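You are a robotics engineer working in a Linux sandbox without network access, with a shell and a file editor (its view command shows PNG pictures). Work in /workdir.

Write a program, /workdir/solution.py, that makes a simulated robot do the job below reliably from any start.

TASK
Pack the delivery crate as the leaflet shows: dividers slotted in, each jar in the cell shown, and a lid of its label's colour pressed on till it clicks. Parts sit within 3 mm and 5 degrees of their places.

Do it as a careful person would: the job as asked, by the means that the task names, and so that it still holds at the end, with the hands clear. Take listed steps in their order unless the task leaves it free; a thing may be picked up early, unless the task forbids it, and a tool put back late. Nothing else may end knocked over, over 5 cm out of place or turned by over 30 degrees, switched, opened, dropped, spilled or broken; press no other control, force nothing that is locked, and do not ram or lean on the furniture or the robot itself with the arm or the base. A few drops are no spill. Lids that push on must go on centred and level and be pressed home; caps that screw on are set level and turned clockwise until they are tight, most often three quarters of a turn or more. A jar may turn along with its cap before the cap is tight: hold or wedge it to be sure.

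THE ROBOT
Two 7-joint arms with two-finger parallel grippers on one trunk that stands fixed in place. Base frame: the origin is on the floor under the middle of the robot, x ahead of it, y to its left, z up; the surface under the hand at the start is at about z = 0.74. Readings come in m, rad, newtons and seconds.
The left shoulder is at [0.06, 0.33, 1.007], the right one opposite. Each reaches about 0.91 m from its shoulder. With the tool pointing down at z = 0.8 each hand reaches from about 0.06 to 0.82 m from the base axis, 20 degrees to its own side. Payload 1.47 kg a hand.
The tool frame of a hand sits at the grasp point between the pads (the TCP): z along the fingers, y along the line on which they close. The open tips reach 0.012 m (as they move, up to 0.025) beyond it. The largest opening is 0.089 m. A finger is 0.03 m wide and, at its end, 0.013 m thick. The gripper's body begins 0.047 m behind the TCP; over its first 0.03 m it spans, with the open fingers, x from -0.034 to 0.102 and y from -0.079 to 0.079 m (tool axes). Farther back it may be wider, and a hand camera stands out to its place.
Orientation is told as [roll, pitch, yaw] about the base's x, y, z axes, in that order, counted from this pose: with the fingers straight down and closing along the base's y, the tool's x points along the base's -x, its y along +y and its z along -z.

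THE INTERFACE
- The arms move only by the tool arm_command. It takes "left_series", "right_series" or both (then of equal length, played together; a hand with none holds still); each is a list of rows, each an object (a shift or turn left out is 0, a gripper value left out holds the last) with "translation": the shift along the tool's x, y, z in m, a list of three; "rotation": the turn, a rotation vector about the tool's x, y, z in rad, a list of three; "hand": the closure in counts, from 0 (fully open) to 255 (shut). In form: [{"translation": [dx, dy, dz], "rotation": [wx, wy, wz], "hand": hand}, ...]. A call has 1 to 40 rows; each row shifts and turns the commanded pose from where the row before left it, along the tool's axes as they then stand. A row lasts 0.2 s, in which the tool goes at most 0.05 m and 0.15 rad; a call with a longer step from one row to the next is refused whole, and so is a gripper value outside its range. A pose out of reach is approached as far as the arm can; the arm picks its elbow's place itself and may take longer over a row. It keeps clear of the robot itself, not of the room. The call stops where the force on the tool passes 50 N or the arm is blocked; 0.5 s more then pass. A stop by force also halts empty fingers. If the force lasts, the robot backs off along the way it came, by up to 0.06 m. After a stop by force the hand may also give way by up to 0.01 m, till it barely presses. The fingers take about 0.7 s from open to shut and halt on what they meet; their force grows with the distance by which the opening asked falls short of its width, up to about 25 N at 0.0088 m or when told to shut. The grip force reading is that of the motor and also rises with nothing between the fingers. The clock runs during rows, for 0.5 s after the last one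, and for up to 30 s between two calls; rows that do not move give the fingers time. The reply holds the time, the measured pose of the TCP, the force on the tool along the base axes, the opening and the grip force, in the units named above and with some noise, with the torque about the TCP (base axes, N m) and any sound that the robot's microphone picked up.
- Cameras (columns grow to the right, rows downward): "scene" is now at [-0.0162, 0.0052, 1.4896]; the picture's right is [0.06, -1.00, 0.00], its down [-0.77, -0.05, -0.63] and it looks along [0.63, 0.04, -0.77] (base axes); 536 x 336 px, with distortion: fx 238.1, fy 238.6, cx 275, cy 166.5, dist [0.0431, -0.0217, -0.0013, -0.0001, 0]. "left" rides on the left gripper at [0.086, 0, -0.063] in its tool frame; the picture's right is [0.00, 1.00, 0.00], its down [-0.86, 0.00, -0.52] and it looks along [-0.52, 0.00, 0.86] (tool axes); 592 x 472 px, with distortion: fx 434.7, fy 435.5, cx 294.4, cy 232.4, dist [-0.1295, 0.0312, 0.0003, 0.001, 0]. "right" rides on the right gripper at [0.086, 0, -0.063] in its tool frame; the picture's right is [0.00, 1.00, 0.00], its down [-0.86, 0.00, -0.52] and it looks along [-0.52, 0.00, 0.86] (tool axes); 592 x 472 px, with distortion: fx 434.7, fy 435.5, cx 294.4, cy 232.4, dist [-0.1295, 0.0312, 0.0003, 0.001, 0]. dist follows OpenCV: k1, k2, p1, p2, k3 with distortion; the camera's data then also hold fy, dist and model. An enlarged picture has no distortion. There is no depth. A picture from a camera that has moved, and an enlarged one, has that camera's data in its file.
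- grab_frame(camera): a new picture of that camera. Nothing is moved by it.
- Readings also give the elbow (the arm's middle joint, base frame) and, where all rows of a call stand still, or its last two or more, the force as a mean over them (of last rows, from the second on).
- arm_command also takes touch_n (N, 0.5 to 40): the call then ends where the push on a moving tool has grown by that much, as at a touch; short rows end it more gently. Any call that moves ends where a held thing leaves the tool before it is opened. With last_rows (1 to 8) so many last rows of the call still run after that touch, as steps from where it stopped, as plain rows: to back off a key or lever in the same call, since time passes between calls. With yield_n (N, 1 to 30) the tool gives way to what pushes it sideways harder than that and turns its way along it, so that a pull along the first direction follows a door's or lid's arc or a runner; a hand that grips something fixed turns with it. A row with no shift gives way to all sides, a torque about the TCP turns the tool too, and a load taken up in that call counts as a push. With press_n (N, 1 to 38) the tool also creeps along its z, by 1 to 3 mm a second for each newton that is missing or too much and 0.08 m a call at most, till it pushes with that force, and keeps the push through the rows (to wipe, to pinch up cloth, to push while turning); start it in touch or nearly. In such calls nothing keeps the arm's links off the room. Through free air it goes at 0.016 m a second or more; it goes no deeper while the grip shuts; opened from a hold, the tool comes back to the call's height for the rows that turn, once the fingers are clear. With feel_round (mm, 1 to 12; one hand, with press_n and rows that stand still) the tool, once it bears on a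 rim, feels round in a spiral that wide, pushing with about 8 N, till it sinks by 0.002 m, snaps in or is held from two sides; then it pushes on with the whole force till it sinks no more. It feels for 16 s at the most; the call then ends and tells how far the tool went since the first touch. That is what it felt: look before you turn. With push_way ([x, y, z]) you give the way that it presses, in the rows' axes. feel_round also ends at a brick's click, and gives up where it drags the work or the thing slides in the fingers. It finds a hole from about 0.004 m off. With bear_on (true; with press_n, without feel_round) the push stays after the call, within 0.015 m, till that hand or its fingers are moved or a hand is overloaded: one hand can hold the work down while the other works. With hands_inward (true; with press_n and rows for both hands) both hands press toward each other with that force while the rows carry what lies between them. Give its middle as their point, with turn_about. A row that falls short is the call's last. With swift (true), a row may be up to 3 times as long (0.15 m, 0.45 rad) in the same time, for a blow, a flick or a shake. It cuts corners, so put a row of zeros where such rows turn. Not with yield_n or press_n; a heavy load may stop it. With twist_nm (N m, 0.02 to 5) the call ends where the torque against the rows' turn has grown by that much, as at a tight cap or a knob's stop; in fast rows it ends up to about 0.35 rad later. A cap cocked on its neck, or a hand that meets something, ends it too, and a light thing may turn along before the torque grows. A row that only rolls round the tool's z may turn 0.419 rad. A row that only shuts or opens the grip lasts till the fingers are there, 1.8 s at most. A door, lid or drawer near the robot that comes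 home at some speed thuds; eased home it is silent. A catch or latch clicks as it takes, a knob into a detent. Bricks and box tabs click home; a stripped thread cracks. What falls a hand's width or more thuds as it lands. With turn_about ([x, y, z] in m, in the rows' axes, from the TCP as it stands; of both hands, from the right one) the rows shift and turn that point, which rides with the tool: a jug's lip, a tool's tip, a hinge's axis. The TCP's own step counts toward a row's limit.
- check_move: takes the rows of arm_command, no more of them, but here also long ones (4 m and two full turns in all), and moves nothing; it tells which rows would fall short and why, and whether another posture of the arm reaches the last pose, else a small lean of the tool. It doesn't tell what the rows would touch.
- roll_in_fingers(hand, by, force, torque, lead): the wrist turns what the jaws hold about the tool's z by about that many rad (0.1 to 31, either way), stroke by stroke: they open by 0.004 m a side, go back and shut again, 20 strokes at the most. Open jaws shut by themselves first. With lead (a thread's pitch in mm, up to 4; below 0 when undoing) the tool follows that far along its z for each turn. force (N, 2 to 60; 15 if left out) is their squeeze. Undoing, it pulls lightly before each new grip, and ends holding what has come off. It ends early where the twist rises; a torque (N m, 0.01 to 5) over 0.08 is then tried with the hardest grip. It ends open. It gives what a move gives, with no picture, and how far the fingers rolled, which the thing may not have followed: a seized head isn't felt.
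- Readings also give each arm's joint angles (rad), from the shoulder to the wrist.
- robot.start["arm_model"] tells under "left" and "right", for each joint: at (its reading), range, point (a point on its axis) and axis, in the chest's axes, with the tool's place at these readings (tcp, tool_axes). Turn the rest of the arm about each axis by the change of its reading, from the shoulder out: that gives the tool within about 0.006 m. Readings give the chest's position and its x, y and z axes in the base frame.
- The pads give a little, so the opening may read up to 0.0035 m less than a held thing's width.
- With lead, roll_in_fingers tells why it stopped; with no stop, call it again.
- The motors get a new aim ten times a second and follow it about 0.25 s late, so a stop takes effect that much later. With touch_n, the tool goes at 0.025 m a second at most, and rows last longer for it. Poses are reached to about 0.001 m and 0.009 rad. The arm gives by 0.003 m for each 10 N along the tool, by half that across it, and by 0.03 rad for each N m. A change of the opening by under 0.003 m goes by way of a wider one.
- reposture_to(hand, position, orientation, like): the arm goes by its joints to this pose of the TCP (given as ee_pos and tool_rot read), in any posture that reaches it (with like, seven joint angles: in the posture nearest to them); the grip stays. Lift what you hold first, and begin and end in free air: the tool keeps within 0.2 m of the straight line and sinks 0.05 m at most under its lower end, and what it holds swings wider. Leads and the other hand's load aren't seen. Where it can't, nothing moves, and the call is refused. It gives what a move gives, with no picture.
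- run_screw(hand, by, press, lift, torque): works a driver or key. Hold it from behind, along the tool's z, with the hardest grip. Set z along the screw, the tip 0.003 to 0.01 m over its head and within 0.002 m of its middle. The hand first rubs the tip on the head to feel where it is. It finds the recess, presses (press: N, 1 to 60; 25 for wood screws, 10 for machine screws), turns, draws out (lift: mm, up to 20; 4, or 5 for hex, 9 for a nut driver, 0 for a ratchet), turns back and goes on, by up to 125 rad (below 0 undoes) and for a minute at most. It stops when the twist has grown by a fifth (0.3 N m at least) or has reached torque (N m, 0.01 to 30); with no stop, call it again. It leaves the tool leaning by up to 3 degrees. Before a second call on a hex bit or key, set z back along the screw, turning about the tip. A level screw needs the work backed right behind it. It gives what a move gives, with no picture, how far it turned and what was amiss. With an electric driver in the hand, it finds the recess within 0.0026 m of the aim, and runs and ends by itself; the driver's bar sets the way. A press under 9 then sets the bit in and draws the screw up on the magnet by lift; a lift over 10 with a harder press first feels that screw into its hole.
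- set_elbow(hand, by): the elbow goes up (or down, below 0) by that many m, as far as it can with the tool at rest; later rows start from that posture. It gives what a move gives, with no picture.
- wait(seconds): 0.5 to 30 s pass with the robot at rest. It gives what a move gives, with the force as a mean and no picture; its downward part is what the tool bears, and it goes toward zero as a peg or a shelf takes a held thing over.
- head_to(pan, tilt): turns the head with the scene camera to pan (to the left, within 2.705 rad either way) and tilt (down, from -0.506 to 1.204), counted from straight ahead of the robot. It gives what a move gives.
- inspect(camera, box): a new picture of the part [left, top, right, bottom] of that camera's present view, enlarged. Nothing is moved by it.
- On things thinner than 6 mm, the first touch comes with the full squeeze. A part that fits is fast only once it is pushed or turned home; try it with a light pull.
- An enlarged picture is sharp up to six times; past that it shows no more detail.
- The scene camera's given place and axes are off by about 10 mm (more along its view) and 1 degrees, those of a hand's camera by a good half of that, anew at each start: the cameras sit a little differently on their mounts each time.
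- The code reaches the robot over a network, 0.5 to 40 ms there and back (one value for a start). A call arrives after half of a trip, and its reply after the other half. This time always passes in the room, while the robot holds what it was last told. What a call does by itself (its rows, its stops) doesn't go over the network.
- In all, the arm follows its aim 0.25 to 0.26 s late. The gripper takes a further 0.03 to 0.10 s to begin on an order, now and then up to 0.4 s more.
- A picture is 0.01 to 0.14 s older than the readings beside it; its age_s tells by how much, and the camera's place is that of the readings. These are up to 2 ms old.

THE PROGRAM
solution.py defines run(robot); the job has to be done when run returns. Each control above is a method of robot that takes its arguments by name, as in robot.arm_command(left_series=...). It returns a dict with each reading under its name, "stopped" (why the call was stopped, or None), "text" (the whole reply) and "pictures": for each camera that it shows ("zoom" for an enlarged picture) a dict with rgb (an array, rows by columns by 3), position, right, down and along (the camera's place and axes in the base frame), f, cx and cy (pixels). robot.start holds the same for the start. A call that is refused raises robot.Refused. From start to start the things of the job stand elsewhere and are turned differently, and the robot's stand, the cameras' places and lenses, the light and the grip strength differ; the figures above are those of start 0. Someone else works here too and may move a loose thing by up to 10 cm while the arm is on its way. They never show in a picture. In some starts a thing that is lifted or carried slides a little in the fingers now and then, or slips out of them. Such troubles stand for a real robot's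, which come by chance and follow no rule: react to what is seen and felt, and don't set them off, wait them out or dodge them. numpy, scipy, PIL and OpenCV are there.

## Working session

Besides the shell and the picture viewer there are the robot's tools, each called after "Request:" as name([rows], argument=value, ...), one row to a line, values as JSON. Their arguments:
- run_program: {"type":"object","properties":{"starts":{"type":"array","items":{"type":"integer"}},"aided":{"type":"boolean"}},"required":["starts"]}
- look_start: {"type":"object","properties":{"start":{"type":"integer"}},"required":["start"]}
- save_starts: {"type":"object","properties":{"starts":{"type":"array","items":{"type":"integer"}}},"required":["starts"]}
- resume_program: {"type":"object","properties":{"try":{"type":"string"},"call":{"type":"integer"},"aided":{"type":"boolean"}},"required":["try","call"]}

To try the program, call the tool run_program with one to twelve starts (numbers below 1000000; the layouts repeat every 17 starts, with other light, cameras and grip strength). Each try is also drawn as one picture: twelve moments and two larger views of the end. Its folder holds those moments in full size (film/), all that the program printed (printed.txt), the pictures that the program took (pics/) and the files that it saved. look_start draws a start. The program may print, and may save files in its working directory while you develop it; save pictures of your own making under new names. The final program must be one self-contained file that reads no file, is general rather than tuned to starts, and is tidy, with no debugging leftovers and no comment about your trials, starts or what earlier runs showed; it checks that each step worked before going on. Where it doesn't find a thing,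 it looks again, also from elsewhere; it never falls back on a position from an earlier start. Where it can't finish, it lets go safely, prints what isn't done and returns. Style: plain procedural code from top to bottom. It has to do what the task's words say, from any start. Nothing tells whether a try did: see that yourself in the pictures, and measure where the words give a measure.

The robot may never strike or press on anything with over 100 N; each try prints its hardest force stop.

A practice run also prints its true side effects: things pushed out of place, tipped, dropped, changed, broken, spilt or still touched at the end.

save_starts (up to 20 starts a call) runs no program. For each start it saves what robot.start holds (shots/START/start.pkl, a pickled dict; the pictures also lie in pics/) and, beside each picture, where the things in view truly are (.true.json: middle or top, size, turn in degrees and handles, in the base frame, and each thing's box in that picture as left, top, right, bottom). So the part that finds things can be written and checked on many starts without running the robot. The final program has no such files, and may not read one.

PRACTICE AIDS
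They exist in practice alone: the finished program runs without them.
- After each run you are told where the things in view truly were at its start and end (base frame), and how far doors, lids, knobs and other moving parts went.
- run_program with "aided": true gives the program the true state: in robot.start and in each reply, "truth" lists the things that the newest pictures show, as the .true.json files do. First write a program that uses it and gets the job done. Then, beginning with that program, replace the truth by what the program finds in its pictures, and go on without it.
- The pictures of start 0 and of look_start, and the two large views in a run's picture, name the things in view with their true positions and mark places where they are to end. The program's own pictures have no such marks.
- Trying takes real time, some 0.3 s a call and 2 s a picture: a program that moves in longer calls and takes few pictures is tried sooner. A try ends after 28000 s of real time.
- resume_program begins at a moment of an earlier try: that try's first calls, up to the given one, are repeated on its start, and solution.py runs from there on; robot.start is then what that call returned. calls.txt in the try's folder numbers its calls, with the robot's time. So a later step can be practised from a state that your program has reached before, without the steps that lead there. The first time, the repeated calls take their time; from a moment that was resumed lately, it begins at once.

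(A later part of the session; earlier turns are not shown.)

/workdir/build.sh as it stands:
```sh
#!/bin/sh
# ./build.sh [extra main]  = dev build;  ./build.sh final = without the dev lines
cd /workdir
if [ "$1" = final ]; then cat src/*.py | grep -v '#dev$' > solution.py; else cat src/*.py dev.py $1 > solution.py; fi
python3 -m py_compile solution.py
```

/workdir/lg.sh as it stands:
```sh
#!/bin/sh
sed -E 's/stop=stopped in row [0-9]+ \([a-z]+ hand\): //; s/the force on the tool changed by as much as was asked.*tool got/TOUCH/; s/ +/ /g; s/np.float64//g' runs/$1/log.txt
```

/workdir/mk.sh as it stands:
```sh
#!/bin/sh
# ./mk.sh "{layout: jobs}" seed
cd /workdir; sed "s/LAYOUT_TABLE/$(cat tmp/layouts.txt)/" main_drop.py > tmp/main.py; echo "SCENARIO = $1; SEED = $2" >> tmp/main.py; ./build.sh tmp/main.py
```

Request:
run_program(starts=[0,9,11,12,15,14,1,2,3,5,6,8], aided=true)

```text
start 0: the program ran to its end; ended at 678 s after 273 calls; force stops 0; side effects: none; picture: runs/016_start0/film.png
truly, at the start (base frame, m): delivery crate middle [0.499, -0.06, 0.759], turned -90.0 degrees; long divider middle [0.646, -0.05, 0.767], turned -90.0 degrees; short divider middle [0.682, -0.05, 0.767], turned -90.0 degrees; short divider middle [0.718, -0.05, 0.767], turned -90.0 degrees; short divider middle [0.754, -0.05, 0.767], turned -90.0 degrees; yellow label jar middle [0.735, 0.366, 0.783], turned 79.0 degrees; red label jar middle [0.486, 0.28, 0.783], turned 96.0 degrees; green label jar middle [0.714, 0.077, 0.779], turned -83.0 degrees; blue label jar middle [0.674, 0.47, 0.779], turned -47.0 degrees; green label jar middle [0.61, 0.278, 0.783], turned 160.0 degrees; yellow label jar middle [0.7, 0.265, 0.783], turned -65.0 degrees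; blue label jar middle [0.71, 0.186, 0.783], turned -95.0 degrees; red label jar middle [0.455, 0.449, 0.779], turned 95.0 degrees; yellow jar lid middle [0.471, -0.337, 0.751], turned -179.0 degrees; red jar lid middle [0.702, -0.188, 0.747], turned 75.0 degrees; green jar lid middle [0.626, -0.301, 0.751], turned -6.0 degrees
truly, at the end (base frame, m): delivery crate middle [0.499, -0.061, 0.759], turned -90.0 degrees; long divider middle [0.499, -0.06, 0.769], turned -90.0 degrees; short divider middle [0.498, 0.01, 0.769], turned 180.0 degrees; short divider middle [0.718, -0.05, 0.767], turned -90.0 degrees; short divider middle [0.754, -0.05, 0.767], turned -90.0 degrees; yellow label jar middle [0.735, 0.366, 0.783], turned 79.0 degrees; red label jar middle [0.486, 0.28, 0.783], turned 96.0 degrees; green label jar middle [0.714, 0.077, 0.779], turned -83.0 degrees; blue label jar middle [0.674, 0.47, 0.779], turned -47.0 degrees; green label jar middle [0.61, 0.278, 0.783], turned 160.0 degrees; yellow label jar middle [0.7, 0.265, 0.783], turned -65.0 degrees; blue label jar middle [0.71, 0.186, 0.783], turned -95.0 degrees; red label jar middle [0.455, 0.449, 0.779], turned 95.0 degrees; yellow jar lid middle [0.471, -0.337, 0.751], turned -179.0 degrees; red jar lid middle [0.702, -0.188, 0.747], turned 75.0 degrees; green jar lid middle [0.626, -0.301, 0.751], turned -6.0 degrees
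done

start 9: the program ran to its end; ended at 491 s after 198 calls; force stops 0; side effects: none; picture: runs/016_start9/film.png
truly, at the start (base frame, m): delivery crate middle [0.518, -0.059, 0.759], turned -90.0 degrees; long divider middle [0.646, -0.05, 0.767], turned -90.0 degrees; short divider middle [0.682, -0.05, 0.767], turned -90.0 degrees; short divider middle [0.718, -0.05, 0.767], turned -90.0 degrees; short divider middle [0.754, -0.05, 0.767], turned -90.0 degrees; yellow label jar middle [0.686, 0.365, 0.783], turned -139.0 degrees; red label jar middle [0.5, 0.349, 0.783], turned -90.0 degrees; green label jar middle [0.506, 0.445, 0.779], turned -161.0 degrees; blue label jar middle [0.656, 0.278, 0.783], turned 24.0 degrees; green label jar middle [0.81, 0.206, 0.779], turned -3.0 degrees; yellow label jar middle [0.737, 0.083, 0.779], turned 134.0 degrees; blue label jar middle [0.614, 0.159, 0.783], turned -143.0 degrees; red label jar middle [0.576, 0.336, 0.783], turned 174.0 degrees; yellow jar lid middle [0.584, -0.463, 0.751], turned -17.0 degrees; red jar lid middle [0.813, -0.273, 0.747], turned 176.0 degrees; green jar lid middle [0.729, -0.199, 0.747], turned 150.0 degrees
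truly, at the end (base frame, m): delivery crate middle [0.518, -0.059, 0.759], turned -90.0 degrees; long divider middle [0.518, -0.059, 0.769], turned -89.0 degrees; short divider middle [0.519, -0.059, 0.769], turned 1.0 degrees; short divider middle [0.718, -0.05, 0.767], turned -90.0 degrees; short divider middle [0.754, -0.05, 0.767], turned -90.0 degrees; yellow label jar middle [0.686, 0.365, 0.783], turned -139.0 degrees; red label jar middle [0.5, 0.349, 0.783], turned -90.0 degrees; green label jar middle [0.506, 0.445, 0.779], turned -161.0 degrees; blue label jar middle [0.656, 0.278, 0.783], turned 24.0 degrees; green label jar middle [0.81, 0.206, 0.779], turned -3.0 degrees; yellow label jar middle [0.737, 0.083, 0.779], turned 134.0 degrees; blue label jar middle [0.614, 0.159, 0.783], turned -143.0 degrees; red label jar middle [0.576, 0.336, 0.783], turned 174.0 degrees; yellow jar lid middle [0.584, -0.463, 0.751], turned -17.0 degrees; red jar lid middle [0.813, -0.273, 0.747], turned 176.0 degrees; green jar lid middle [0.729, -0.199, 0.747], turned 150.0 degrees
done

start 11: the program ran to its end; ended at 537 s after 186 calls; force stops 0; side effects: none; picture: runs/016_start11/film.png
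truly, at the start (base frame, m): delivery crate middle [0.484, 0.035, 0.759], turned -91.0 degrees; long divider middle [0.596, 0.05, 0.767], turned -90.0 degrees; short divider middle [0.632, 0.05, 0.767], turned -90.0 degrees; short divider middle [0.668, 0.05, 0.767], turned -90.0 degrees; short divider middle [0.704, 0.05, 0.767], turned -90.0 degrees; yellow label jar middle [0.633, 0.564, 0.779], turned -29.0 degrees; red label jar middle [0.442, 0.432, 0.783], turned -124.0 degrees; green label jar middle [0.54, 0.444, 0.783], turned -170.0 degrees; blue label jar middle [0.431, 0.276, 0.783], turned -61.0 degrees; green label jar middle [0.655, 0.35, 0.783], turned 119.0 degrees; yellow label jar middle [0.448, 0.579, 0.779], turned -68.0 degrees; blue label jar middle [0.548, 0.353, 0.783], turned -147.0 degrees; red label jar middle [0.64, 0.437, 0.783], turned -79.0 degrees; yellow jar lid middle [0.442, -0.255, 0.751], turned -17.0 degrees; red jar lid middle [0.628, -0.481, 0.747], turned -110.0 degrees; green jar lid middle [0.643, -0.181, 0.751], turned -44.0 degrees
truly, at the end (base frame, m): delivery crate middle [0.484, 0.035, 0.759], turned -91.0 degrees; long divider middle [0.596, 0.05, 0.767], turned -90.0 degrees; short divider middle [0.632, 0.05, 0.767], turned -90.0 degrees; short divider middle [0.668, 0.05, 0.767], turned -90.0 degrees; short divider middle [0.704, 0.05, 0.767], turned -90.0 degrees; yellow label jar middle [0.633, 0.564, 0.779], turned -29.0 degrees; red label jar middle [0.442, 0.432, 0.783], turned -124.0 degrees; green label jar middle [0.54, 0.444, 0.783], turned -170.0 degrees; blue label jar middle [0.431, 0.274, 0.783], turned -55.0 degrees; green label jar middle [0.655, 0.35, 0.783], turned 119.0 degrees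; yellow label jar middle [0.448, 0.579, 0.779], turned -68.0 degrees; blue label jar middle [0.548, 0.353, 0.783], turned -147.0 degrees; red label jar middle [0.64, 0.437, 0.783], turned -79.0 degrees; yellow jar lid middle [0.442, -0.255, 0.751], turned -17.0 degrees; red jar lid middle [0.628, -0.481, 0.747], turned -110.0 degrees; green jar lid middle [0.643, -0.181, 0.751], turned -44.0 degrees
Stopped because the jar is not to be found.

start 12: the program ran to its end; ended at 587 s after 231 calls; force stops 0; side effects: none; picture: runs/016_start12/film.png
truly, at the start (base frame, m): delivery crate middle [0.513, -0.054, 0.759], turned -91.0 degrees; long divider middle [0.644, -0.045, 0.767], turned -88.0 degrees; short divider middle [0.68, -0.044, 0.767], turned -88.0 degrees; short divider middle [0.716, -0.042, 0.767], turned -88.0 degrees; short divider middle [0.752, -0.041, 0.767], turned -88.0 degrees; yellow label jar middle [0.73, 0.453, 0.779], turned -1.0 degrees; red label jar middle [0.5, 0.327, 0.783], turned 32.0 degrees; green label jar middle [0.66, 0.175, 0.783], turned -166.0 degrees; blue label jar middle [0.488, 0.466, 0.779], turned -143.0 degrees; green label jar middle [0.741, 0.349, 0.783], turned 104.0 degrees; yellow label jar middle [0.477, 0.176, 0.783], turned 140.0 degrees; blue label jar middle [0.824, 0.14, 0.779], turned -9.0 degrees; red label jar middle [0.602, 0.272, 0.783], turned 178.0 degrees; yellow jar lid middle [0.571, -0.369, 0.751], turned 8.0 degrees; red jar lid middle [0.799, -0.192, 0.747], turned 51.0 degrees; green jar lid middle [0.472, -0.456, 0.751], turned 5.0 degrees
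truly, at the end (base frame, m): delivery crate middle [0.513, -0.054, 0.759], turned -91.0 degrees; long divider middle [0.644, -0.045, 0.767], turned -88.0 degrees; short divider middle [0.68, -0.044, 0.767], turned -88.0 degrees; short divider middle [0.716, -0.042, 0.767], turned -88.0 degrees; short divider middle [0.752, -0.041, 0.767], turned -88.0 degrees; yellow label jar middle [0.73, 0.453, 0.779], turned -1.0 degrees; red label jar middle [0.5, 0.327, 0.783], turned 32.0 degrees; green label jar middle [0.66, 0.175, 0.783], turned -166.0 degrees; blue label jar middle [0.545, -0.159, 0.787], turned -34.0 degrees; green label jar middle [0.741, 0.349, 0.783], turned 104.0 degrees; yellow label jar middle [0.477, 0.176, 0.783], turned 140.0 degrees; blue label jar middle [0.824, 0.14, 0.779], turned -9.0 degrees; red label jar middle [0.602, 0.272, 0.783], turned 178.0 degrees; yellow jar lid middle [0.571, -0.369, 0.751], turned 8.0 degrees; red jar lid middle [0.799, -0.192, 0.747], turned 51.0 degrees; green jar lid middle [0.472, -0.456, 0.751], turned 5.0 degrees
done

start 15: the program ran to its end; ended at 1229 s after 428 calls; force stops 0; side effects: none; picture: runs/016_start15/film.png
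truly, at the start (base frame, m): delivery crate middle [0.494, -0.056, 0.759], turned -89.0 degrees; long divider middle [0.646, -0.05, 0.767], turned -90.0 degrees; short divider middle [0.682, -0.05, 0.767], turned -90.0 degrees; short divider middle [0.718, -0.05, 0.767], turned -90.0 degrees; short divider middle [0.754, -0.05, 0.767], turned -90.0 degrees; yellow label jar middle [0.6, 0.265, 0.783], turned -115.0 degrees; red label jar middle [0.479, 0.346, 0.783], turned 26.0 degrees; green label jar middle [0.67, 0.347, 0.783], turned 76.0 degrees; blue label jar middle [0.714, 0.083, 0.779], turned 140.0 degrees; green label jar middle [0.571, 0.362, 0.783], turned -178.0 degrees; yellow label jar middle [0.583, 0.485, 0.779], turned -76.0 degrees; blue label jar middle [0.6, 0.181, 0.783], turned -115.0 degrees; red label jar middle [0.505, 0.237, 0.783], turned 41.0 degrees; yellow jar lid middle [0.473, -0.437, 0.751], turned 8.0 degrees; red jar lid middle [0.769, -0.19, 0.747], turned 128.0 degrees; green jar lid middle [0.588, -0.295, 0.751], turned 40.0 degrees
truly, at the end (base frame, m): delivery crate middle [0.49, -0.029, 0.759], turned -83.0 degrees; long divider middle [0.587, -0.012, 0.743], turned -83.0 degrees; short divider middle [0.682, -0.05, 0.767], turned -90.0 degrees; short divider middle [0.718, -0.05, 0.767], turned -90.0 degrees; short divider middle [0.754, -0.05, 0.767], turned -90.0 degrees; yellow label jar middle [0.6, 0.265, 0.783], turned -115.0 degrees; red label jar middle [0.479, 0.346, 0.783], turned 26.0 degrees; green label jar middle [0.67, 0.347, 0.783], turned 76.0 degrees; blue label jar middle [0.714, 0.083, 0.779], turned 140.0 degrees; green label jar middle [0.571, 0.362, 0.783], turned -178.0 degrees; yellow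 label jar middle [0.583, 0.485, 0.779], turned -76.0 degrees; blue label jar middle [0.6, 0.181, 0.783], turned -115.0 degrees; red label jar middle [0.505, 0.237, 0.783], turned 41.0 degrees; yellow jar lid middle [0.473, -0.437, 0.751], turned 8.0 degrees; red jar lid middle [0.769, -0.19, 0.747], turned 128.0 degrees; green jar lid middle [0.588, -0.295, 0.751], turned 40.0 degrees
Stopped because there is no way to grip the long divider.

start 14: the program ran to its end; ended at 588 s after 230 calls; force stops 0; side effects: none; picture: runs/016_start14/film.png
truly, at the start (base frame, m): delivery crate middle [0.499, 0.017, 0.759], turned 89.0 degrees; long divider middle [0.638, 0.007, 0.767], turned -85.0 degrees; short divider middle [0.673, 0.01, 0.767], turned -85.0 degrees; short divider middle [0.709, 0.013, 0.767], turned -85.0 degrees; short divider middle [0.745, 0.016, 0.767], turned -85.0 degrees; yellow label jar middle [0.593, 0.347, 0.783], turned -163.0 degrees; red label jar middle [0.5, 0.399, 0.783], turned -90.0 degrees; green label jar middle [0.681, 0.209, 0.783], turned 163.0 degrees; blue label jar middle [0.737, 0.327, 0.783], turned 128.0 degrees; green label jar middle [0.596, 0.482, 0.779], turned 152.0 degrees; yellow label jar middle [0.76, 0.138, 0.779], turned -78.0 degrees; blue label jar middle [0.591, 0.218, 0.783], turned -64.0 degrees; red label jar middle [0.479, 0.28, 0.783], turned 66.0 degrees; yellow jar lid middle [0.5, -0.315, 0.751], turned -90.0 degrees; red jar lid middle [0.7, -0.231, 0.751], turned -90.0 degrees; green jar lid middle [0.646, -0.449, 0.752], turned 0.0 degrees
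truly, at the end (base frame, m): delivery crate middle [0.499, 0.017, 0.759], turned 89.0 degrees; long divider middle [0.638, 0.007, 0.767], turned -85.0 degrees; short divider middle [0.673, 0.01, 0.767], turned -85.0 degrees; short divider middle [0.709, 0.013, 0.767], turned -85.0 degrees; short divider middle [0.745, 0.016, 0.767], turned -85.0 degrees; yellow label jar middle [0.463, -0.088, 0.787], turned -168.0 degrees; red label jar middle [0.5, 0.399, 0.783], turned -90.0 degrees; green label jar middle [0.681, 0.209, 0.783], turned 163.0 degrees; blue label jar middle [0.737, 0.327, 0.783], turned 128.0 degrees; green label jar middle [0.596, 0.482, 0.779], turned 152.0 degrees; yellow label jar middle [0.76, 0.138, 0.779], turned -78.0 degrees; blue label jar middle [0.591, 0.218, 0.783], turned -64.0 degrees; red label jar middle [0.479, 0.28, 0.783], turned 66.0 degrees; yellow jar lid middle [0.463, -0.088, 0.822], turned 96.0 degrees; red jar lid middle [0.704, -0.23, 0.751], turned -89.0 degrees; green jar lid middle [0.652, -0.448, 0.752], turned 0.0 degrees
done

start 1: the program ran to its end; ended at 473 s after 178 calls; force stops 0; side effects: none; picture: runs/016_start1/film.png
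truly, at the start (base frame, m): delivery crate middle [0.52, -0.05, 0.759], turned -90.0 degrees; long divider middle [0.638, -0.045, 0.767], turned -93.0 degrees; short divider middle [0.674, -0.047, 0.767], turned -93.0 degrees; short divider middle [0.71, -0.049, 0.767], turned -93.0 degrees; short divider middle [0.746, -0.051, 0.767], turned -93.0 degrees; yellow label jar middle [0.737, 0.171, 0.783], turned 13.0 degrees; red label jar middle [0.48, 0.343, 0.783], turned -117.0 degrees; green label jar middle [0.812, 0.011, 0.779], turned -168.0 degrees; blue label jar middle [0.469, 0.185, 0.783], turned 88.0 degrees; green label jar middle [0.684, 0.277, 0.783], turned -101.0 degrees; yellow label jar middle [0.7, 0.368, 0.783], turned 126.0 degrees; blue label jar middle [0.51, 0.48, 0.779], turned 140.0 degrees; red label jar middle [0.685, 0.473, 0.779], turned -23.0 degrees; yellow jar lid middle [0.494, -0.432, 0.751], turned -85.0 degrees; red jar lid middle [0.747, -0.186, 0.747], turned 57.0 degrees; green jar lid middle [0.726, -0.4, 0.751], turned 27.0 degrees
truly, at the end (base frame, m): delivery crate middle [0.52, -0.05, 0.759], turned -90.0 degrees; long divider middle [0.638, -0.045, 0.767], turned -93.0 degrees; short divider middle [0.674, -0.047, 0.767], turned -93.0 degrees; short divider middle [0.71, -0.049, 0.767], turned -93.0 degrees; short divider middle [0.746, -0.051, 0.767], turned -93.0 degrees; yellow label jar middle [0.737, 0.171, 0.783], turned 13.0 degrees; red label jar middle [0.48, 0.343, 0.783], turned -117.0 degrees; green label jar middle [0.555, -0.085, 0.787], turned -168.0 degrees; blue label jar middle [0.469, 0.185, 0.783], turned 88.0 degrees; green label jar middle [0.684, 0.277, 0.783], turned -101.0 degrees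; yellow label jar middle [0.555, 0.055, 0.787], turned 119.0 degrees; blue label jar middle [0.51, 0.48, 0.779], turned 140.0 degrees; red label jar middle [0.685, 0.473, 0.779], turned -23.0 degrees; yellow jar lid middle [0.494, -0.432, 0.751], turned -85.0 degrees; red jar lid middle [0.747, -0.186, 0.747], turned 57.0 degrees; green jar lid middle [0.726, -0.4, 0.751], turned 27.0 degrees
done

start 2: the program crashed; ended at 288 s after 122 calls; force stops 0; side effects: none; picture: runs/016_start2/film.png
truly, at the start (base frame, m): delivery crate middle [0.509, -0.009, 0.759], turned -91.0 degrees; long divider middle [0.64, 0.012, 0.767], turned -83.0 degrees; short divider middle [0.676, 0.017, 0.767], turned -83.0 degrees; short divider middle [0.712, 0.021, 0.767], turned -83.0 degrees; short divider middle [0.747, 0.026, 0.767], turned -83.0 degrees; yellow label jar middle [0.597, 0.4, 0.783], turned 58.0 degrees; red label jar middle [0.69, 0.401, 0.783], turned 93.0 degrees; green label jar middle [0.916, 0.236, 0.779], turned 174.0 degrees; blue label jar middle [0.496, 0.219, 0.783], turned -4.0 degrees; green label jar middle [0.453, 0.478, 0.779], turned 57.0 degrees; yellow label jar middle [0.7, 0.315, 0.783], turned -65.0 degrees; blue label jar middle [0.6, 0.231, 0.783], turned -115.0 degrees; red label jar middle [0.522, 0.312, 0.783], turned 92.0 degrees; yellow jar lid middle [0.5, -0.315, 0.751], turned -90.0 degrees; red jar lid middle [0.603, -0.234, 0.751], turned -138.0 degrees; green jar lid middle [0.718, -0.512, 0.747], turned -25.0 degrees
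truly, at the end (base frame, m): delivery crate middle [0.509, -0.009, 0.759], turned -91.0 degrees; long divider middle [0.64, 0.012, 0.767], turned -83.0 degrees; short divider middle [0.676, 0.017, 0.767], turned -83.0 degrees; short divider middle [0.712, 0.021, 0.767], turned -83.0 degrees; short divider middle [0.747, 0.026, 0.767], turned -83.0 degrees; yellow label jar middle [0.597, 0.4, 0.783], turned 58.0 degrees; red label jar middle [0.69, 0.401, 0.783], turned 93.0 degrees; green label jar middle [0.544, -0.045, 0.787], turned 173.0 degrees; blue label jar middle [0.496, 0.219, 0.783], turned -4.0 degrees; green label jar middle [0.453, 0.478, 0.779], turned 57.0 degrees; yellow label jar middle [0.7, 0.315, 0.783], turned -65.0 degrees; blue label jar middle [0.6, 0.231, 0.783], turned -115.0 degrees; red label jar middle [0.522, 0.312, 0.783], turned 92.0 degrees; yellow jar lid middle [0.5, -0.315, 0.751], turned -90.0 degrees; red jar lid middle [0.603, -0.234, 0.751], turned -138.0 degrees; green jar lid middle [0.718, -0.512, 0.747], turned -25.0 degrees
Stopped because the left arm did not arrive.
Traceback (most recent call last):
  File "solution.py", line 2075, in run
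    keep_trying(robot, withdraw, 3)
    ~~~~~~~~~~~^^^^^^^^^^^^^^^^^^^^
  File "solution.py", line 1867, in keep_trying
    raise reason
  File "solution.py", line 1863, in keep_trying
    return step(robot, attempt)
  File "solution.py", line 1945, in withdraw
    park(robot, *SIDE)
    ~~~~^^^^^^^^^^^^^^
  File "solution.py", line 1132, in park
    travel(robot, hand, pose)
    ~~~~~~^^^^^^^^^^^^^^^^^^^
  File "solution.py", line 1124, in travel
    move(robot, hand, *way, goal)
    ~~~~^^^^^^^^^^^^^^^^^^^^^^^^^
  File "solution.py", line 1049, in move
    raise Trouble(f"the {hand} arm did not arrive")
<run_path>.Trouble: the left arm did not arrive

start 3: the program ran to its end; ended at 928 s after 328 calls; force stops 0; side effects: none; picture: runs/016_start3/film.png
truly, at the start (base frame, m): delivery crate middle [0.505, 0.039, 0.759], turned -88.0 degrees; long divider middle [0.646, 0.05, 0.767], turned -90.0 degrees; short divider middle [0.682, 0.05, 0.767], turned -90.0 degrees; short divider middle [0.718, 0.05, 0.767], turned -90.0 degrees; short divider middle [0.754, 0.05, 0.767], turned -90.0 degrees; yellow label jar middle [0.6, 0.365, 0.783], turned -115.0 degrees; red label jar middle [0.46, 0.562, 0.779], turned 63.0 degrees; green label jar middle [0.759, 0.197, 0.779], turned 177.0 degrees; blue label jar middle [0.505, 0.269, 0.783], turned 125.0 degrees; green label jar middle [0.644, 0.453, 0.783], turned 8.0 degrees; yellow label jar middle [0.722, 0.281, 0.783], turned 21.0 degrees; blue label jar middle [0.6, 0.281, 0.783], turned -115.0 degrees; red label jar middle [0.569, 0.465, 0.783], turned -173.0 degrees; yellow jar lid middle [0.627, -0.493, 0.747], turned 52.0 degrees; red jar lid middle [0.76, -0.08, 0.747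], turned -81.0 degrees; green jar lid middle [0.689, -0.366, 0.751], turned 18.0 degrees
truly, at the end (base frame, m): delivery crate middle [0.481, 0.036, 0.759], turned -87.0 degrees; long divider middle [0.48, 0.037, 0.769], turned -87.0 degrees; short divider middle [0.672, 0.051, 0.781], turned -86.0 degrees; short divider middle [0.718, 0.05, 0.767], turned -90.0 degrees; short divider middle [0.754, 0.05, 0.767], turned -90.0 degrees; yellow label jar middle [0.6, 0.365, 0.783], turned -115.0 degrees; red label jar middle [0.46, 0.562, 0.779], turned 63.0 degrees; green label jar middle [0.759, 0.197, 0.779], turned 177.0 degrees; blue label jar middle [0.505, 0.269, 0.783], turned 125.0 degrees; green label jar middle [0.644, 0.453, 0.783], turned 8.0 degrees; yellow label jar middle [0.722, 0.281, 0.783], turned 21.0 degrees; blue label jar middle [0.6, 0.281, 0.783], turned -115.0 degrees; red label jar middle [0.569, 0.465, 0.783], turned -173.0 degrees; yellow jar lid middle [0.627, -0.493, 0.747], turned 52.0 degrees; red jar lid middle [0.76, -0.08, 0.747], turned -81.0 degrees; green jar lid middle [0.689, -0.366, 0.751], turned 18.0 degrees
Stopped because there is no way to grip the short divider.

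start 5: the program ran to its end; ended at 21 s after 9 calls; force stops 0; side effects: none; picture: runs/016_start5/film.png
truly, at the start (base frame, m): delivery crate middle [0.467, 0.04, 0.759], turned -88.0 degrees; long divider middle [0.587, 0.051, 0.767], turned -87.0 degrees; short divider middle [0.623, 0.053, 0.767], turned -87.0 degrees; short divider middle [0.659, 0.055, 0.767], turned -87.0 degrees; short divider middle [0.695, 0.057, 0.767], turned -87.0 degrees; yellow label jar middle [0.82, 0.325, 0.779], turned -124.0 degrees; red label jar middle [0.521, 0.364, 0.783], turned -99.0 degrees; green label jar middle [0.77, 0.139, 0.779], turned 91.0 degrees; blue label jar middle [0.643, 0.347, 0.783], turned 88.0 degrees; green label jar middle [0.457, 0.462, 0.783], turned -66.0 degrees; yellow label jar middle [0.593, 0.451, 0.783], turned -176.0 degrees; blue label jar middle [0.55, 0.26, 0.783], turned 74.0 degrees; red label jar middle [0.685, 0.564, 0.779], turned -26.0 degrees; yellow jar lid middle [0.429, -0.191, 0.751], turned -67.0 degrees; red jar lid middle [0.759, -0.116, 0.747], turned -30.0 degrees; green jar lid middle [0.494, -0.453, 0.747], turned -137.0 degrees
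truly, at the end (base frame, m): delivery crate middle [0.467, 0.04, 0.759], turned -88.0 degrees; long divider middle [0.587, 0.051, 0.767], turned -87.0 degrees; short divider middle [0.623, 0.053, 0.767], turned -87.0 degrees; short divider middle [0.659, 0.055, 0.767], turned -87.0 degrees; short divider middle [0.695, 0.057, 0.767], turned -87.0 degrees; yellow label jar middle [0.82, 0.325, 0.779], turned -124.0 degrees; red label jar middle [0.521, 0.364, 0.783], turned -99.0 degrees; green label jar middle [0.77, 0.139, 0.779], turned 91.0 degrees; blue label jar middle [0.643, 0.347, 0.783], turned 88.0 degrees; green label jar middle [0.457, 0.462, 0.783], turned -66.0 degrees; yellow label jar middle [0.593, 0.451, 0.783], turned -176.0 degrees; blue label jar middle [0.55, 0.26, 0.783], turned 74.0 degrees; red label jar middle [0.685, 0.564, 0.779], turned -26.0 degrees; yellow jar lid middle [0.429, -0.191, 0.751], turned -67.0 degrees; red jar lid middle [0.759, -0.116, 0.747], turned -30.0 degrees; green jar lid middle [0.494, -0.453, 0.747], turned -137.0 degrees
Stopped because the crate is not in sight.

start 6: the program ran to its end; ended at 506 s after 200 calls; force stops 0; side effects: none; picture: runs/016_start6/film.png
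truly, at the start (base frame, m): delivery crate middle [0.52, 0.05, 0.759], turned -90.0 degrees; long divider middle [0.643, 0.057, 0.767], turned -84.0 degrees; short divider middle [0.678, 0.061, 0.767], turned -84.0 degrees; short divider middle [0.714, 0.065, 0.767], turned -84.0 degrees; short divider middle [0.75, 0.07, 0.767], turned -84.0 degrees; yellow label jar middle [0.619, 0.61, 0.779], turned 1.0 degrees; red label jar middle [0.645, 0.285, 0.783], turned 178.0 degrees; green label jar middle [0.738, 0.318, 0.783], turned -34.0 degrees; blue label jar middle [0.738, 0.45, 0.783], turned 122.0 degrees; green label jar middle [0.61, 0.541, 0.779], turned -90.0 degrees; yellow label jar middle [0.505, 0.343, 0.783], turned -151.0 degrees; blue label jar middle [0.587, 0.442, 0.783], turned 92.0 degrees; red label jar middle [0.789, 0.191, 0.779], turned -87.0 degrees; yellow jar lid middle [0.62, -0.263, 0.751], turned 160.0 degrees; red jar lid middle [0.633, -0.157, 0.751], turned 111.0 degrees; green jar lid middle [0.5, -0.239, 0.751], turned 50.0 degrees
truly, at the end (base frame, m): delivery crate middle [0.52, 0.05, 0.759], turned -90.0 degrees; long divider middle [0.643, 0.057, 0.767], turned -84.0 degrees; short divider middle [0.678, 0.061, 0.767], turned -84.0 degrees; short divider middle [0.714, 0.065, 0.767], turned -84.0 degrees; short divider middle [0.75, 0.07, 0.767], turned -84.0 degrees; yellow label jar middle [0.619, 0.61, 0.779], turned 1.0 degrees; red label jar middle [0.645, 0.285, 0.783], turned 178.0 degrees; green label jar middle [0.738, 0.318, 0.783], turned -34.0 degrees; blue label jar middle [0.738, 0.45, 0.783], turned 122.0 degrees; green label jar middle [0.61, 0.541, 0.779], turned -90.0 degrees; yellow label jar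 middle [0.505, 0.343, 0.783], turned -151.0 degrees; blue label jar middle [0.554, -0.055, 0.787], turned 94.0 degrees; red label jar middle [0.789, 0.191, 0.779], turned -87.0 degrees; yellow jar lid middle [0.62, -0.263, 0.751], turned 160.0 degrees; red jar lid middle [0.633, -0.157, 0.751], turned 111.0 degrees; green jar lid middle [0.5, -0.239, 0.751], turned 50.0 degrees
done

start 8: the program ran to its end; ended at 719 s after 296 calls; force stops 0; side effects: none; picture: runs/016_start8/film.png
truly, at the start (base frame, m): delivery crate middle [0.47, 0.0, 0.759], turned -90.0 degrees; long divider middle [0.593, 0.008, 0.767], turned -87.0 degrees; short divider middle [0.629, 0.01, 0.767], turned -87.0 degrees; short divider middle [0.665, 0.012, 0.767], turned -87.0 degrees; short divider middle [0.701, 0.014, 0.767], turned -87.0 degrees; yellow label jar middle [0.756, 0.161, 0.779], turned 174.0 degrees; red label jar middle [0.598, 0.541, 0.779], turned 146.0 degrees; green label jar middle [0.528, 0.31, 0.783], turned -77.0 degrees; blue label jar middle [0.66, 0.147, 0.779], turned -84.0 degrees; green label jar middle [0.452, 0.227, 0.783], turned -24.0 degrees; yellow label jar middle [0.682, 0.309, 0.783], turned 39.0 degrees; blue label jar middle [0.55, 0.231, 0.783], turned -115.0 degrees; red label jar middle [0.423, 0.343, 0.783], turned 72.0 degrees; yellow jar lid middle [0.606, -0.512, 0.747], turned -161.0 degrees; red jar lid middle [0.626, -0.222, 0.751], turned -10.0 degrees; green jar lid middle [0.555, -0.222, 0.751], turned -93.0 degrees
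truly, at the end (base frame, m): delivery crate middle [0.47, 0.0, 0.759], turned -90.0 degrees; long divider middle [0.595, 0.008, 0.767], turned -87.0 degrees; short divider middle [0.629, 0.01, 0.767], turned -87.0 degrees; short divider middle [0.665, 0.012, 0.767], turned -87.0 degrees; short divider middle [0.701, 0.014, 0.767], turned -87.0 degrees; yellow label jar middle [0.756, 0.161, 0.779], turned 174.0 degrees; red label jar middle [0.598, 0.541, 0.779], turned 146.0 degrees; green label jar middle [0.528, 0.31, 0.783], turned -77.0 degrees; blue label jar middle [0.66, 0.147, 0.779], turned -84.0 degrees; green label jar middle [0.452, 0.227, 0.783], turned -24.0 degrees; yellow label jar middle [0.505, 0.104, 0.787], turned 32.0 degrees; blue label jar middle [0.505, -0.104, 0.787], turned -115.0 degrees; red label jar middle [0.423, 0.343, 0.783], turned 72.0 degrees; yellow jar lid middle [0.606, -0.512, 0.747], turned -161.0 degrees; red jar lid middle [0.626, -0.222, 0.751], turned -10.0 degrees; green jar lid middle [0.555, -0.222, 0.751], turned -93.0 degrees
done
```

```bash
cd /workdir; for s in 0 9 11 12 14; do echo == $s; ./lg.sh 016_start$s | cut -c1-150 | grep -E "JOB|worst|PLACED|TROUBLE|DROP|stray [^p]|shove|rests|from|meet|aside|grasp|layout" ; done
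```

```text
== 0
 0.0 #0 layout 0 /workdir/runs/016_start0
 115.5 #47 JOB corner
 115.5 #47 worst blue [ 474. -463. 742. 0. 0. 0.] -inf
 148.0 #49 shove lid [ 476.57 -461.98 743.46 -0.04 0.58 0. ] [ 0.71 0.71 -0. ] right [ 442.73 -496.73 755.74] 0.0
 163.5 #53 rests [-0.16 1.73 -2.5 -0.09 -0.08 0.08] TOUCH F=[-0.2, 0.1, -0.1] T=[0.03, 0.0, 0.0] w=0.1 g=19 
 164.3 #54 from [ 0.04 1.73 -1.3 -0.09 -0.08 0.08] stop=None F=[0.8, -0.3, -0.1] T=[0.0, -0.02, 0.0] w=0.1 g=17 
 168.2 #55 shoved [21.14 23.43 -1.9 -0.09 -0.08 0.08] stop=None F=[-0.6, 1.1, -0.3] T=[-0.03, 0.0, -0.01] w=0.1 g=16 
 178.5 #61 grasp lid blue right [ 493.96 -444.36 767.11] lean 0 yaw -135 room 4.5
 196.5 #70 aside [ 510.06 -430.63 744. 0. 0. 0. ]
 215.8 #79 JOB 0
 221.3 #82 grasp long divider None right [646.45 -50.92 786.7 ] lean 0 yaw -90 room 8.0
 268.0 #111 PLACED long divider None [-0.27 0.68 0.21 0.09 0.08] 0.8 0.1
 268.0 #111 JOB 1d
 272.4 #113 grasp short divider None right [682.32 -84.12 788.67] lean 0 yaw -90 room 6.0
 289.8 #123 DROP at row 6 of 12
 293.6 #124 TROUBLE it slipped out of the fingers None 
 381.5 #159 stray short divider [631.05 -9.03 749.68 73.71 -81.66 -68.28] [0.91 0.67 0.75 0.75 0.92] 0.80
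 381.5 #159 stray short divider [589.97 -4.61 742.12 -58.7 65.58 -78.56] [0.82 0.59 0.71 0.67 0.83] 0.72
 381.5 #159 shove short divider [631.05 -9.03 749.68 73.71 -81.66 -68.28] [0. 1. 0.] right [609.79 -99.68 741.83] 0.0
 407.8 #164 from [ 0.82 1.44 0.01 -0.01 -0.14 0. ] stop=None F=[-1.1, 0.4, 0.8] T=[0.02, 0.0, -0.02] w=0.0 g=20 
 411.7 #165 shoved [ 0.62 31.64 -0.39 -0.01 -0.14 0.12] stop=None F=[-0.1, -0.4, 1.1] T=[-0.01, 0.04, -0.02] w=0.0 g=20 
 435.8 #178 stray short divider [585.82 17.43 742.23 -67.84 66.06 -71.2 ] [0.7 0.54 0.71 0.66 0.7 ] 0.66
 435.8 #178 stray short divider [627.63 17.59 743.75 70.72 -71.12 -67.5 ] [0.62 0.57 0.77 0.79 0.92] 0.74
 435.8 #178 shove short divider [627.63 17.59 743.75 70.72 -71.12 -67.5 ] [ 0. 1. -0.] right [605.91 -73.6 745.49] 0.0
 470.9 #188 rests [-0.6 1.85 -3.74 -0.13 -0.02 -0.11] TOUCH F=[-0.2, -0.7, 0.6] T=[0.0, 0.03, 0.03] w=0.0 g=21 
 471.6 #189 from [-0.5 2.05 -2.94 -0.13 -0.02 -0.11] stop=None F=[-0.6, -0.4, -0.4] T=[-0.04, 0.02, 0.03] w=0.0 g=20 
 475.5 #190 shoved [-0.1 32.35 -2.54 -0.13 -0.02 -0.11] stop=None F=[-0.7, 0.3, 0.3] T=[-0.01, 0.0, 0.0] w=0.0 g=20 
 496.5 #201 stray short divider [585.01 45.35 742.41 -67.92 68.4 -70.05] [0.76 0.53 0.67 0.68 0.83] 0.70
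 496.5 #201 stray short divider [627.01 45.11 743.27 70.34 -70.64 -68.74] [0.69 0.65 0.76 0.77 0.92] 0.76
 496.5 #201 shove short divider [627.01 45.11 743.27 70.34 -70.64 -68.74] [0. 1. 0.] right [605.28 -45.85 742.07] 0.0
 533.0 #211 from [ 2.12 -0.59 0.07 -0.13 -0.02 0.4 ] stop=None F=[-0.3, 0.0, -0.8] T=[-0.01, -0.01, 0.0] w=0.0 g=20 
 535.4 #212 shoved [ 1.82 12.61 -0.53 -0.13 0.09 0.52] TOUCH F=[-0.7, 0.5, 1.3] T=[-0.02, 0.0, 0.03] w=0.0 g=20 
 556.6 #223 stray short divider [584.74 53.9 742.51 -68.24 68.19 -69.45] [0.78 0.61 0.62 0.65 0.83] 0.70
 556.6 #223 stray short divider [626.75 54.11 743.25 70.52 -69.82 -68.63] [0.78 0.71 0.69 0.73 0.93] 0.77
 556.6 #223 grasp short divider None left [604.91 106.91 768. ] lean 15 yaw 90 room 2.9
 585.8 #231 meet left [491.85 27.57 993.91 132.27 12.36 -29.84] [ 552.82 -21.67 944.86 -31.58 -137.56 -53.51]
 670.1 #270 PLACED short divider None [-0.4 0.52 0.08 -0.04 -0.07] 0.7 0.1
== 9
 0.0 #0 layout 9 /workdir/runs/016_start9
 116.3 #46 JOB corner
 116.3 #46 worst green [ 465. -469. 742. 0. 0. 0.] -inf
 148.9 #48 shove lid [ 465.83 -468.19 743.23 0.49 0.53 0. ] [ 0.71 0.71 -0. ] right [ 432.01 -502.97 755.58] 0.0
 164.7 #52 rests [-0.27 -0.35 -2.37 -0.08 0.04 0.24] TOUCH F=[1.1, -0.5, 0.5] T=[0.01, 0.01, 0.03] w=0.1 g=22 
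 165.4 #53 from [-0.27 -0.25 -1.37 -0.08 0.04 0.24] stop=None F=[-0.3, 0.5, 0.8] T=[0.0, -0.03, 0.01] w=0.1 g=23 
 169.4 #54 shoved [20.63 21.35 -1.57 -0.08 0.04 0.36] stop=None F=[0.3, 0.2, -0.3] T=[-0.02, 0.01, 0.03] w=0.1 g=23 
 177.2 #58 grasp lid green right [ 483.11 -451.87 766.5 ] lean 0 yaw -128 room 2.7
 196.0 #67 aside [ 513.19 -429.45 744. 0. 0. 0. ]
 214.6 #74 JOB 0
 220.2 #77 grasp long divider None right [645.98 -49.18 786.77] lean 0 yaw -90 room 8.0
 268.1 #105 PLACED long divider None [-0.59 0.39 0.09 0.27 0.05] 0.7 0.3
 268.1 #105 JOB 2d
 272.5 #107 grasp short divider None right [682.05 -82.42 788.8 ] lean 0 yaw -90 room 5.9
 290.8 #117 DROP at row 8 of 12
 295.2 #118 TROUBLE it slipped out of the fingers None 
 372.5 #145 stray short divider [ 593.8 -42.59 782.18 -53.45 127. -113.97] [0.91 0.88 0.86 0.82 0.72] 0.84
 372.5 #145 stray short divider [ 610.42 -80.35 774.31 1.53 -96.95 -108.11] [0.82 0.78 0.75 0.71 0.64] 0.74
 372.5 #145 grasp short divider None right [566.14 -86.58 822.82] lean 11 yaw -157 room 8.0
 397.1 #153 meet right [ 563.54 -44.47 957.18 -33.83 -138.19 -60.03] [499.38 36.89 974.44 127.25 -16. -10.19]
 485.5 #197 PLACED short divider None [ 0.56 -0.25 0.01 -0.09 -0.02] 0.6 0.6
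== 11
 0.0 #0 layout 11 /workdir/runs/016_start11
 122.3 #50 JOB corner
 122.3 #50 worst green [ 426. -355. 742. 0. 0. 0.] -inf
 158.0 #54 shove lid [ 420.87 -352.43 743.13 0.07 0.45 0. ] [ 0.87 0.5 -0. ] right [ 379.14 -377.05 755.35] 0.0
 172.7 #58 rests [ 0.74 0.73 -2.33 0.12 -0.08 -0.12] TOUCH F=[0.0, -0.1, 0.3] T=[0.01, 0.0, -0.03] w=0.0 g=20 
 173.5 #59 from [ 0.74 0.73 -2.33 0.12 -0.08 -0.12] stop=None F=[1.0, -0.4, 0.1] T=[0.04, -0.01, -0.02] w=0.0 g=20 
 174.9 #60 shoved [ 5.14 2.83 -1.93 0.12 -0.08 -0.12] TOUCH F=[-0.3, -0.1, -0.2] T=[-0.03, -0.04, -0.02] w=0.0 g=20 
 186.8 #66 shove lid [ 421.29 -351.99 743.52 0.55 0.47 -0. ] [ 0.87 0.5 -0. ] right [ 379.59 -376.65 755.87] 0.0
 205.5 #72 rests [ 0.53 -1.1 -2.6 -0.31 0.14 -0.24] TOUCH F=[1.1, -0.2, -0.5] T=[0.02, -0.02, 0.0] w=0.0 g=18 
 206.3 #73 from [ 0.23 -0.9 -1.8 -0.31 0.14 -0.24] stop=None F=[0.9, 0.1, 0.8] T=[0.0, 0.0, 0.01] w=0.0 g=20 
 210.2 #74 shoved [26.03 13.8 -1.8 -0.31 0.14 -0.24] stop=None F=[-0.1, -1.2, 0.2] T=[-0.01, 0.02, 0.03] w=0.0 g=20 
 218.4 #78 grasp lid green right [ 440.78 -340.23 766.62] lean 0 yaw -180 room 7.2
 236.9 #87 aside [ 610.75 -269.72 744. 0. 0. 0. ]
 255.2 #93 JOB 4d
 264.5 #96 grasp jar blue left [431.11 275.32 813.88] lean 0 yaw 135 room 8.0
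 282.2 #106 DROP at row 1 of 9
 285.2 #107 TROUBLE it slipped out of the fingers None 
 364.4 #137 stray jar [ 265.51 718.19 806.48 -153.43 -4.09 53.21] [0. 0.11 0.14 0.11 0. ] -0.04
 364.4 #137 stray jar [209.83 742.65 738.79 17.89 37.94 2.92] [0. 0.11 0.14 0.11 0. ] -0.03
 364.4 #137 TROUBLE the jar is not to be found None 
 440.0 #162 stray jar [ 255.51 725.61 804.24 -158.78 -12.88 37.28] [0.16 0.15 0.16 0.2 0. ] -0.05
 440.0 #162 stray jar [214.13 747.36 726.22 16.61 26.11 9.03] [0.16 0.15 0.19 0.14 0. ] -0.02
 440.0 #162 TROUBLE the jar is not to be found None 
 524.0 #182 stray jar [ 829.05 -291.02 761.81 -54.43 75.4 45.19] [0.11 0.06 0.03] 0.01
 524.0 #182 stray jar [ 867.82 -208.7 762.14 89.3 49.41 -82.45] [0.11 0.06 0.03] -0.00
 524.0 #182 TROUBLE the jar is not to be found None 
== 12
 0.0 #0 layout 12 /workdir/runs/016_start12
 141.5 #64 JOB corner
 141.5 #64 worst blue [ 483. -265. 742. 0. 0. 0.] -inf
 177.6 #68 shove lid [ 478.93 -263.97 743.12 1.1 0.58 -0. ] [ 0.5 -0.87 -0. ] right [ 455.34 -221.66 755.71] 0.0
 196.0 #72 rests [ 0.07 2.13 -2.35 -0.1 0.19 -0.04] TOUCH F=[0.0, 0.0, 0.5] T=[0.01, 0.0, 0.03] w=0.0 g=15 
 196.8 #73 from [ 0.27 2.03 -1.15 -0.1 0.19 -0.04] stop=None F=[-0.1, -0.1, 0.1] T=[0.01, -0.01, 0.03] w=0.0 g=15 
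 200.7 #74 shoved [ 15.37 -23.17 -0.25 -0.1 0.19 -0.04] stop=None F=[-0.3, 0.0, -0.4] T=[0.01, -0.01, 0.0] w=0.0 g=15 
 210.8 #78 grasp lid blue right [ 489.88 -283.5 766.7 ] lean 0 yaw -135 room 1.6
 232.9 #89 aside [ 674.49 -327.02 744. 0. 0. 0. ]
 252.2 #96 JOB 4d
 260.0 #99 grasp jar blue left [488.51 464.76 811.91] lean 0 yaw 135 room 8.0
 280.6 #111 DROP at row 3 of 16
 284.0 #112 TROUBLE it slipped out of the fingers None 
 374.5 #149 stray jar [678.18 487. 766.29 87.87 -24.51 -27.52] [0.68 0.9 0.97 0.94 0.86] 0.33
 374.5 #149 stray jar [628.4 410.82 766.2 -86.62 27.44 -24.43] [0.68 0.89 0.97 0.94 0.86] 0.46
 374.5 #149 shove jar [628.4 410.82 766.2 -86.62 27.44 -24.43] [-0.26 0.97 -0. ] left [667.46 379.5 768. ] 8.537736462515939e-07
 398.1 #153 rests [ -0.89 1.91 -15.86 -0.1 0.23 0.18] TOUCH F=[-0.3, -0.1, 2.1] T=[0.06, -0.01, 0.02] w=0.0 g=17 
 398.9 #154 from [ -0.79 2.01 -14.86 -0.1 0.23 0.18] stop=None F=[0.1, -0.9, -0.2] T=[0.02, 0.0, -0.03] w=0.0 g=17 
 402.8 #155 shoved [ -9.09 31.11 -14.16 -0.1 0.23 0.18] stop=None F=[0.6, -0.7, 0.0] T=[-0.03, -0.02, -0.02] w=0.0 g=16 
 429.7 #171 stray jar [682.59 486.5 766.64 78.39 -48.2 -29.89] [0.81 0.82 0.93 0.97 0.89] 0.30
 429.7 #171 stray jar [612.12 428.93 765.63 -88.02 30.6 -49.35] [0.81 0.82 0.93 0.97 0.89] 0.36
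 429.7 #171 shove jar [612.12 428.93 765.63 -88.02 30.6 -49.35] [-0.5 0.87 -0. ] left [667.11 410.93 768. ] 0.0
 453.7 #175 rests [ 0.94 1.64 -15.59 -0.16 -0.15 0.19] TOUCH F=[0.4, -0.5, 1.4] T=[-0.01, -0.01, 0.03] w=0.2 g=17 
 454.5 #176 from [ 0.94 1.44 -14.69 -0.16 -0.15 0.19] stop=None F=[-0.7, 0.4, 0.0] T=[0.01, 0.05, 0.0] w=0.2 g=17 
 458.4 #177 shoved [-14.46 27.84 -15.59 -0.16 -0.15 0.19] stop=None F=[0.0, -0.5, -0.1] T=[0.01, 0.01, 0.02] w=0.2 g=15 
 482.2 #191 stray jar [676.93 498.97 767.05 13.24 -91.75 34.02] [0.8 0.74 0.96 1. 0.93] 0.30
 482.2 #191 stray jar [ 598.2 453.35 765.66 -110.17 -44.24 -119.31] [0.8 0.74 0.96 1. 0.93] 0.37
 482.2 #191 grasp jar blue left [618.07 464.86 768.31] lean 1 yaw 30 room 8.0
 508.1 #199 meet left [519.39 14.03 940.21 100.49 103.1 -45.38] [ 521.36 -22.02 971.92 -122.7 -60.33 -21.92]
 579.7 #228 PLACED jar blue [ 0.47 -0.6 0.08 -0. -0. ] 0.8 0.0
== 14
 0.0 #0 layout 14 /workdir/runs/016_start14
 114.5 #46 JOB corner
 114.5 #46 worst green [ 471. -400. 742. 0. 0. 0.] -inf
 147.3 #48 shove lid [ 471.77 -397.27 742.86 -0.11 0.55 0. ] [ 1. 0. -0.] right [ 423.27 -397.25 755.13] 0.0
 165.7 #52 from [ -0.49 -0.29 -11.37 0.19 0.28 -0.29] stop=None F=[-0.7, 0.9, 0.2] T=[-0.03, -0.02, 0.02] w=0.0 g=20 
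 167.1 #53 shoved [ 2.41 0.11 -11.87 0.08 0.23 -0.17] TOUCH F=[-0.5, -0.4, -0.2] T=[-0.04, -0.01, 0.02] w=0.0 g=20 
 176.8 #57 shove lid [ 474.72 -397.13 743.41 0.29 0.5 -0. ] [ 1. 0. -0.] right [ 426.22 -397.17 755.68] 0.0
 195.0 #61 from [ 0.06 -0.17 -10.51 0.18 -0.18 0.34] stop=None F=[0.6, -0.6, 0.0] T=[0.01, 0.0, 0.01] w=0.1 g=20 
 196.3 #62 shoved [ 1.96 -0.07 -10.71 0.18 -0.18 0.34] TOUCH F=[0.1, -0.3, 0.0] T=[0.03, 0.0, 0.02] w=0.1 g=21 
 206.3 #66 shove lid [ 477.59 -397.12 743.57 0.47 0.45 -0. ] [ 0.97 0.26 -0. ] right [ 430.87 -409.93 755.88] 8.537736462515939e-07
 222.2 #70 rests [ 0.59 -0.47 -2.73 -0.23 -0.24 0.12] TOUCH F=[0.8, -0.5, 0.4] T=[0.01, -0.04, 0.02] w=0.0 g=22 
 223.0 #71 from [ 0.09 -0.17 -1.83 -0.12 -0.21 0.12] stop=None F=[0.6, 0.7, 0.0] T=[0.03, 0.02, 0.0] w=0.0 g=23 
 224.7 #72 shoved [ 7.59 1.13 -2.33 -0.12 -0.21 0.12] TOUCH F=[0.0, 0.7, 0.1] T=[0.02, 0.0, -0.03] w=0.0 g=23 
 232.5 #76 grasp lid green right [ 481.09 -396.04 767.03] lean 0 yaw -180 room 2.2
 250.8 #85 aside [ 576.5 -380.25 744. 0. 0. 0. ]
 269.4 #92 JOB 4
 278.4 #95 grasp jar yellow left [593.56 346.37 813.66] lean 0 yaw 135 room 8.0
 323.1 #120 PLACED jar yellow [ 0.11 0.2 0.17 -0. -0. ] 0.3 0.0
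 323.1 #120 JOB 11d
 343.8 #126 grasp lid yellow right [ 504.79 -316.37 765.94] lean 0 yaw -135 room 8.0
 363.3 #136 DROP at row 4 of 6
 367.0 #137 TROUBLE it slipped out of the fingers None 
 432.7 #162 stray lid [ 487.5 -151.14 757.08 35.35 12.74 -48.12] [0.88 0.9 0.94 0.91 0.81] 0.11
 432.7 #162 stray lid [ 486.76 -159.42 768.34 -131.4 61.04 16.16] [0.88 0.9 0.94 0.91 0.81] 0.77
 432.7 #162 grasp lid yellow left [ 486.3 -164.36 782.35] lean 1 yaw 85 room 8.0
 467.0 #173 meet left [520.48 22.1 947.21 84.91 75. -51.89] [ 519.17 -15.74 954.89 -104.9 -27.71 -24.47]
 551.0 #212 PLACED lid yellow [ 2.62 0.37 0.12 0. -0. ] 2.6 0.0
 551.0 #212 grasp lid yellow right [462.87 -85.39 838.53] lean 0 yaw -91 room 1.5
 582.8 #229 PLACED lid yellow [ 0.14 -0.22 0.13 0. -0. ] 0.3 0.0
```

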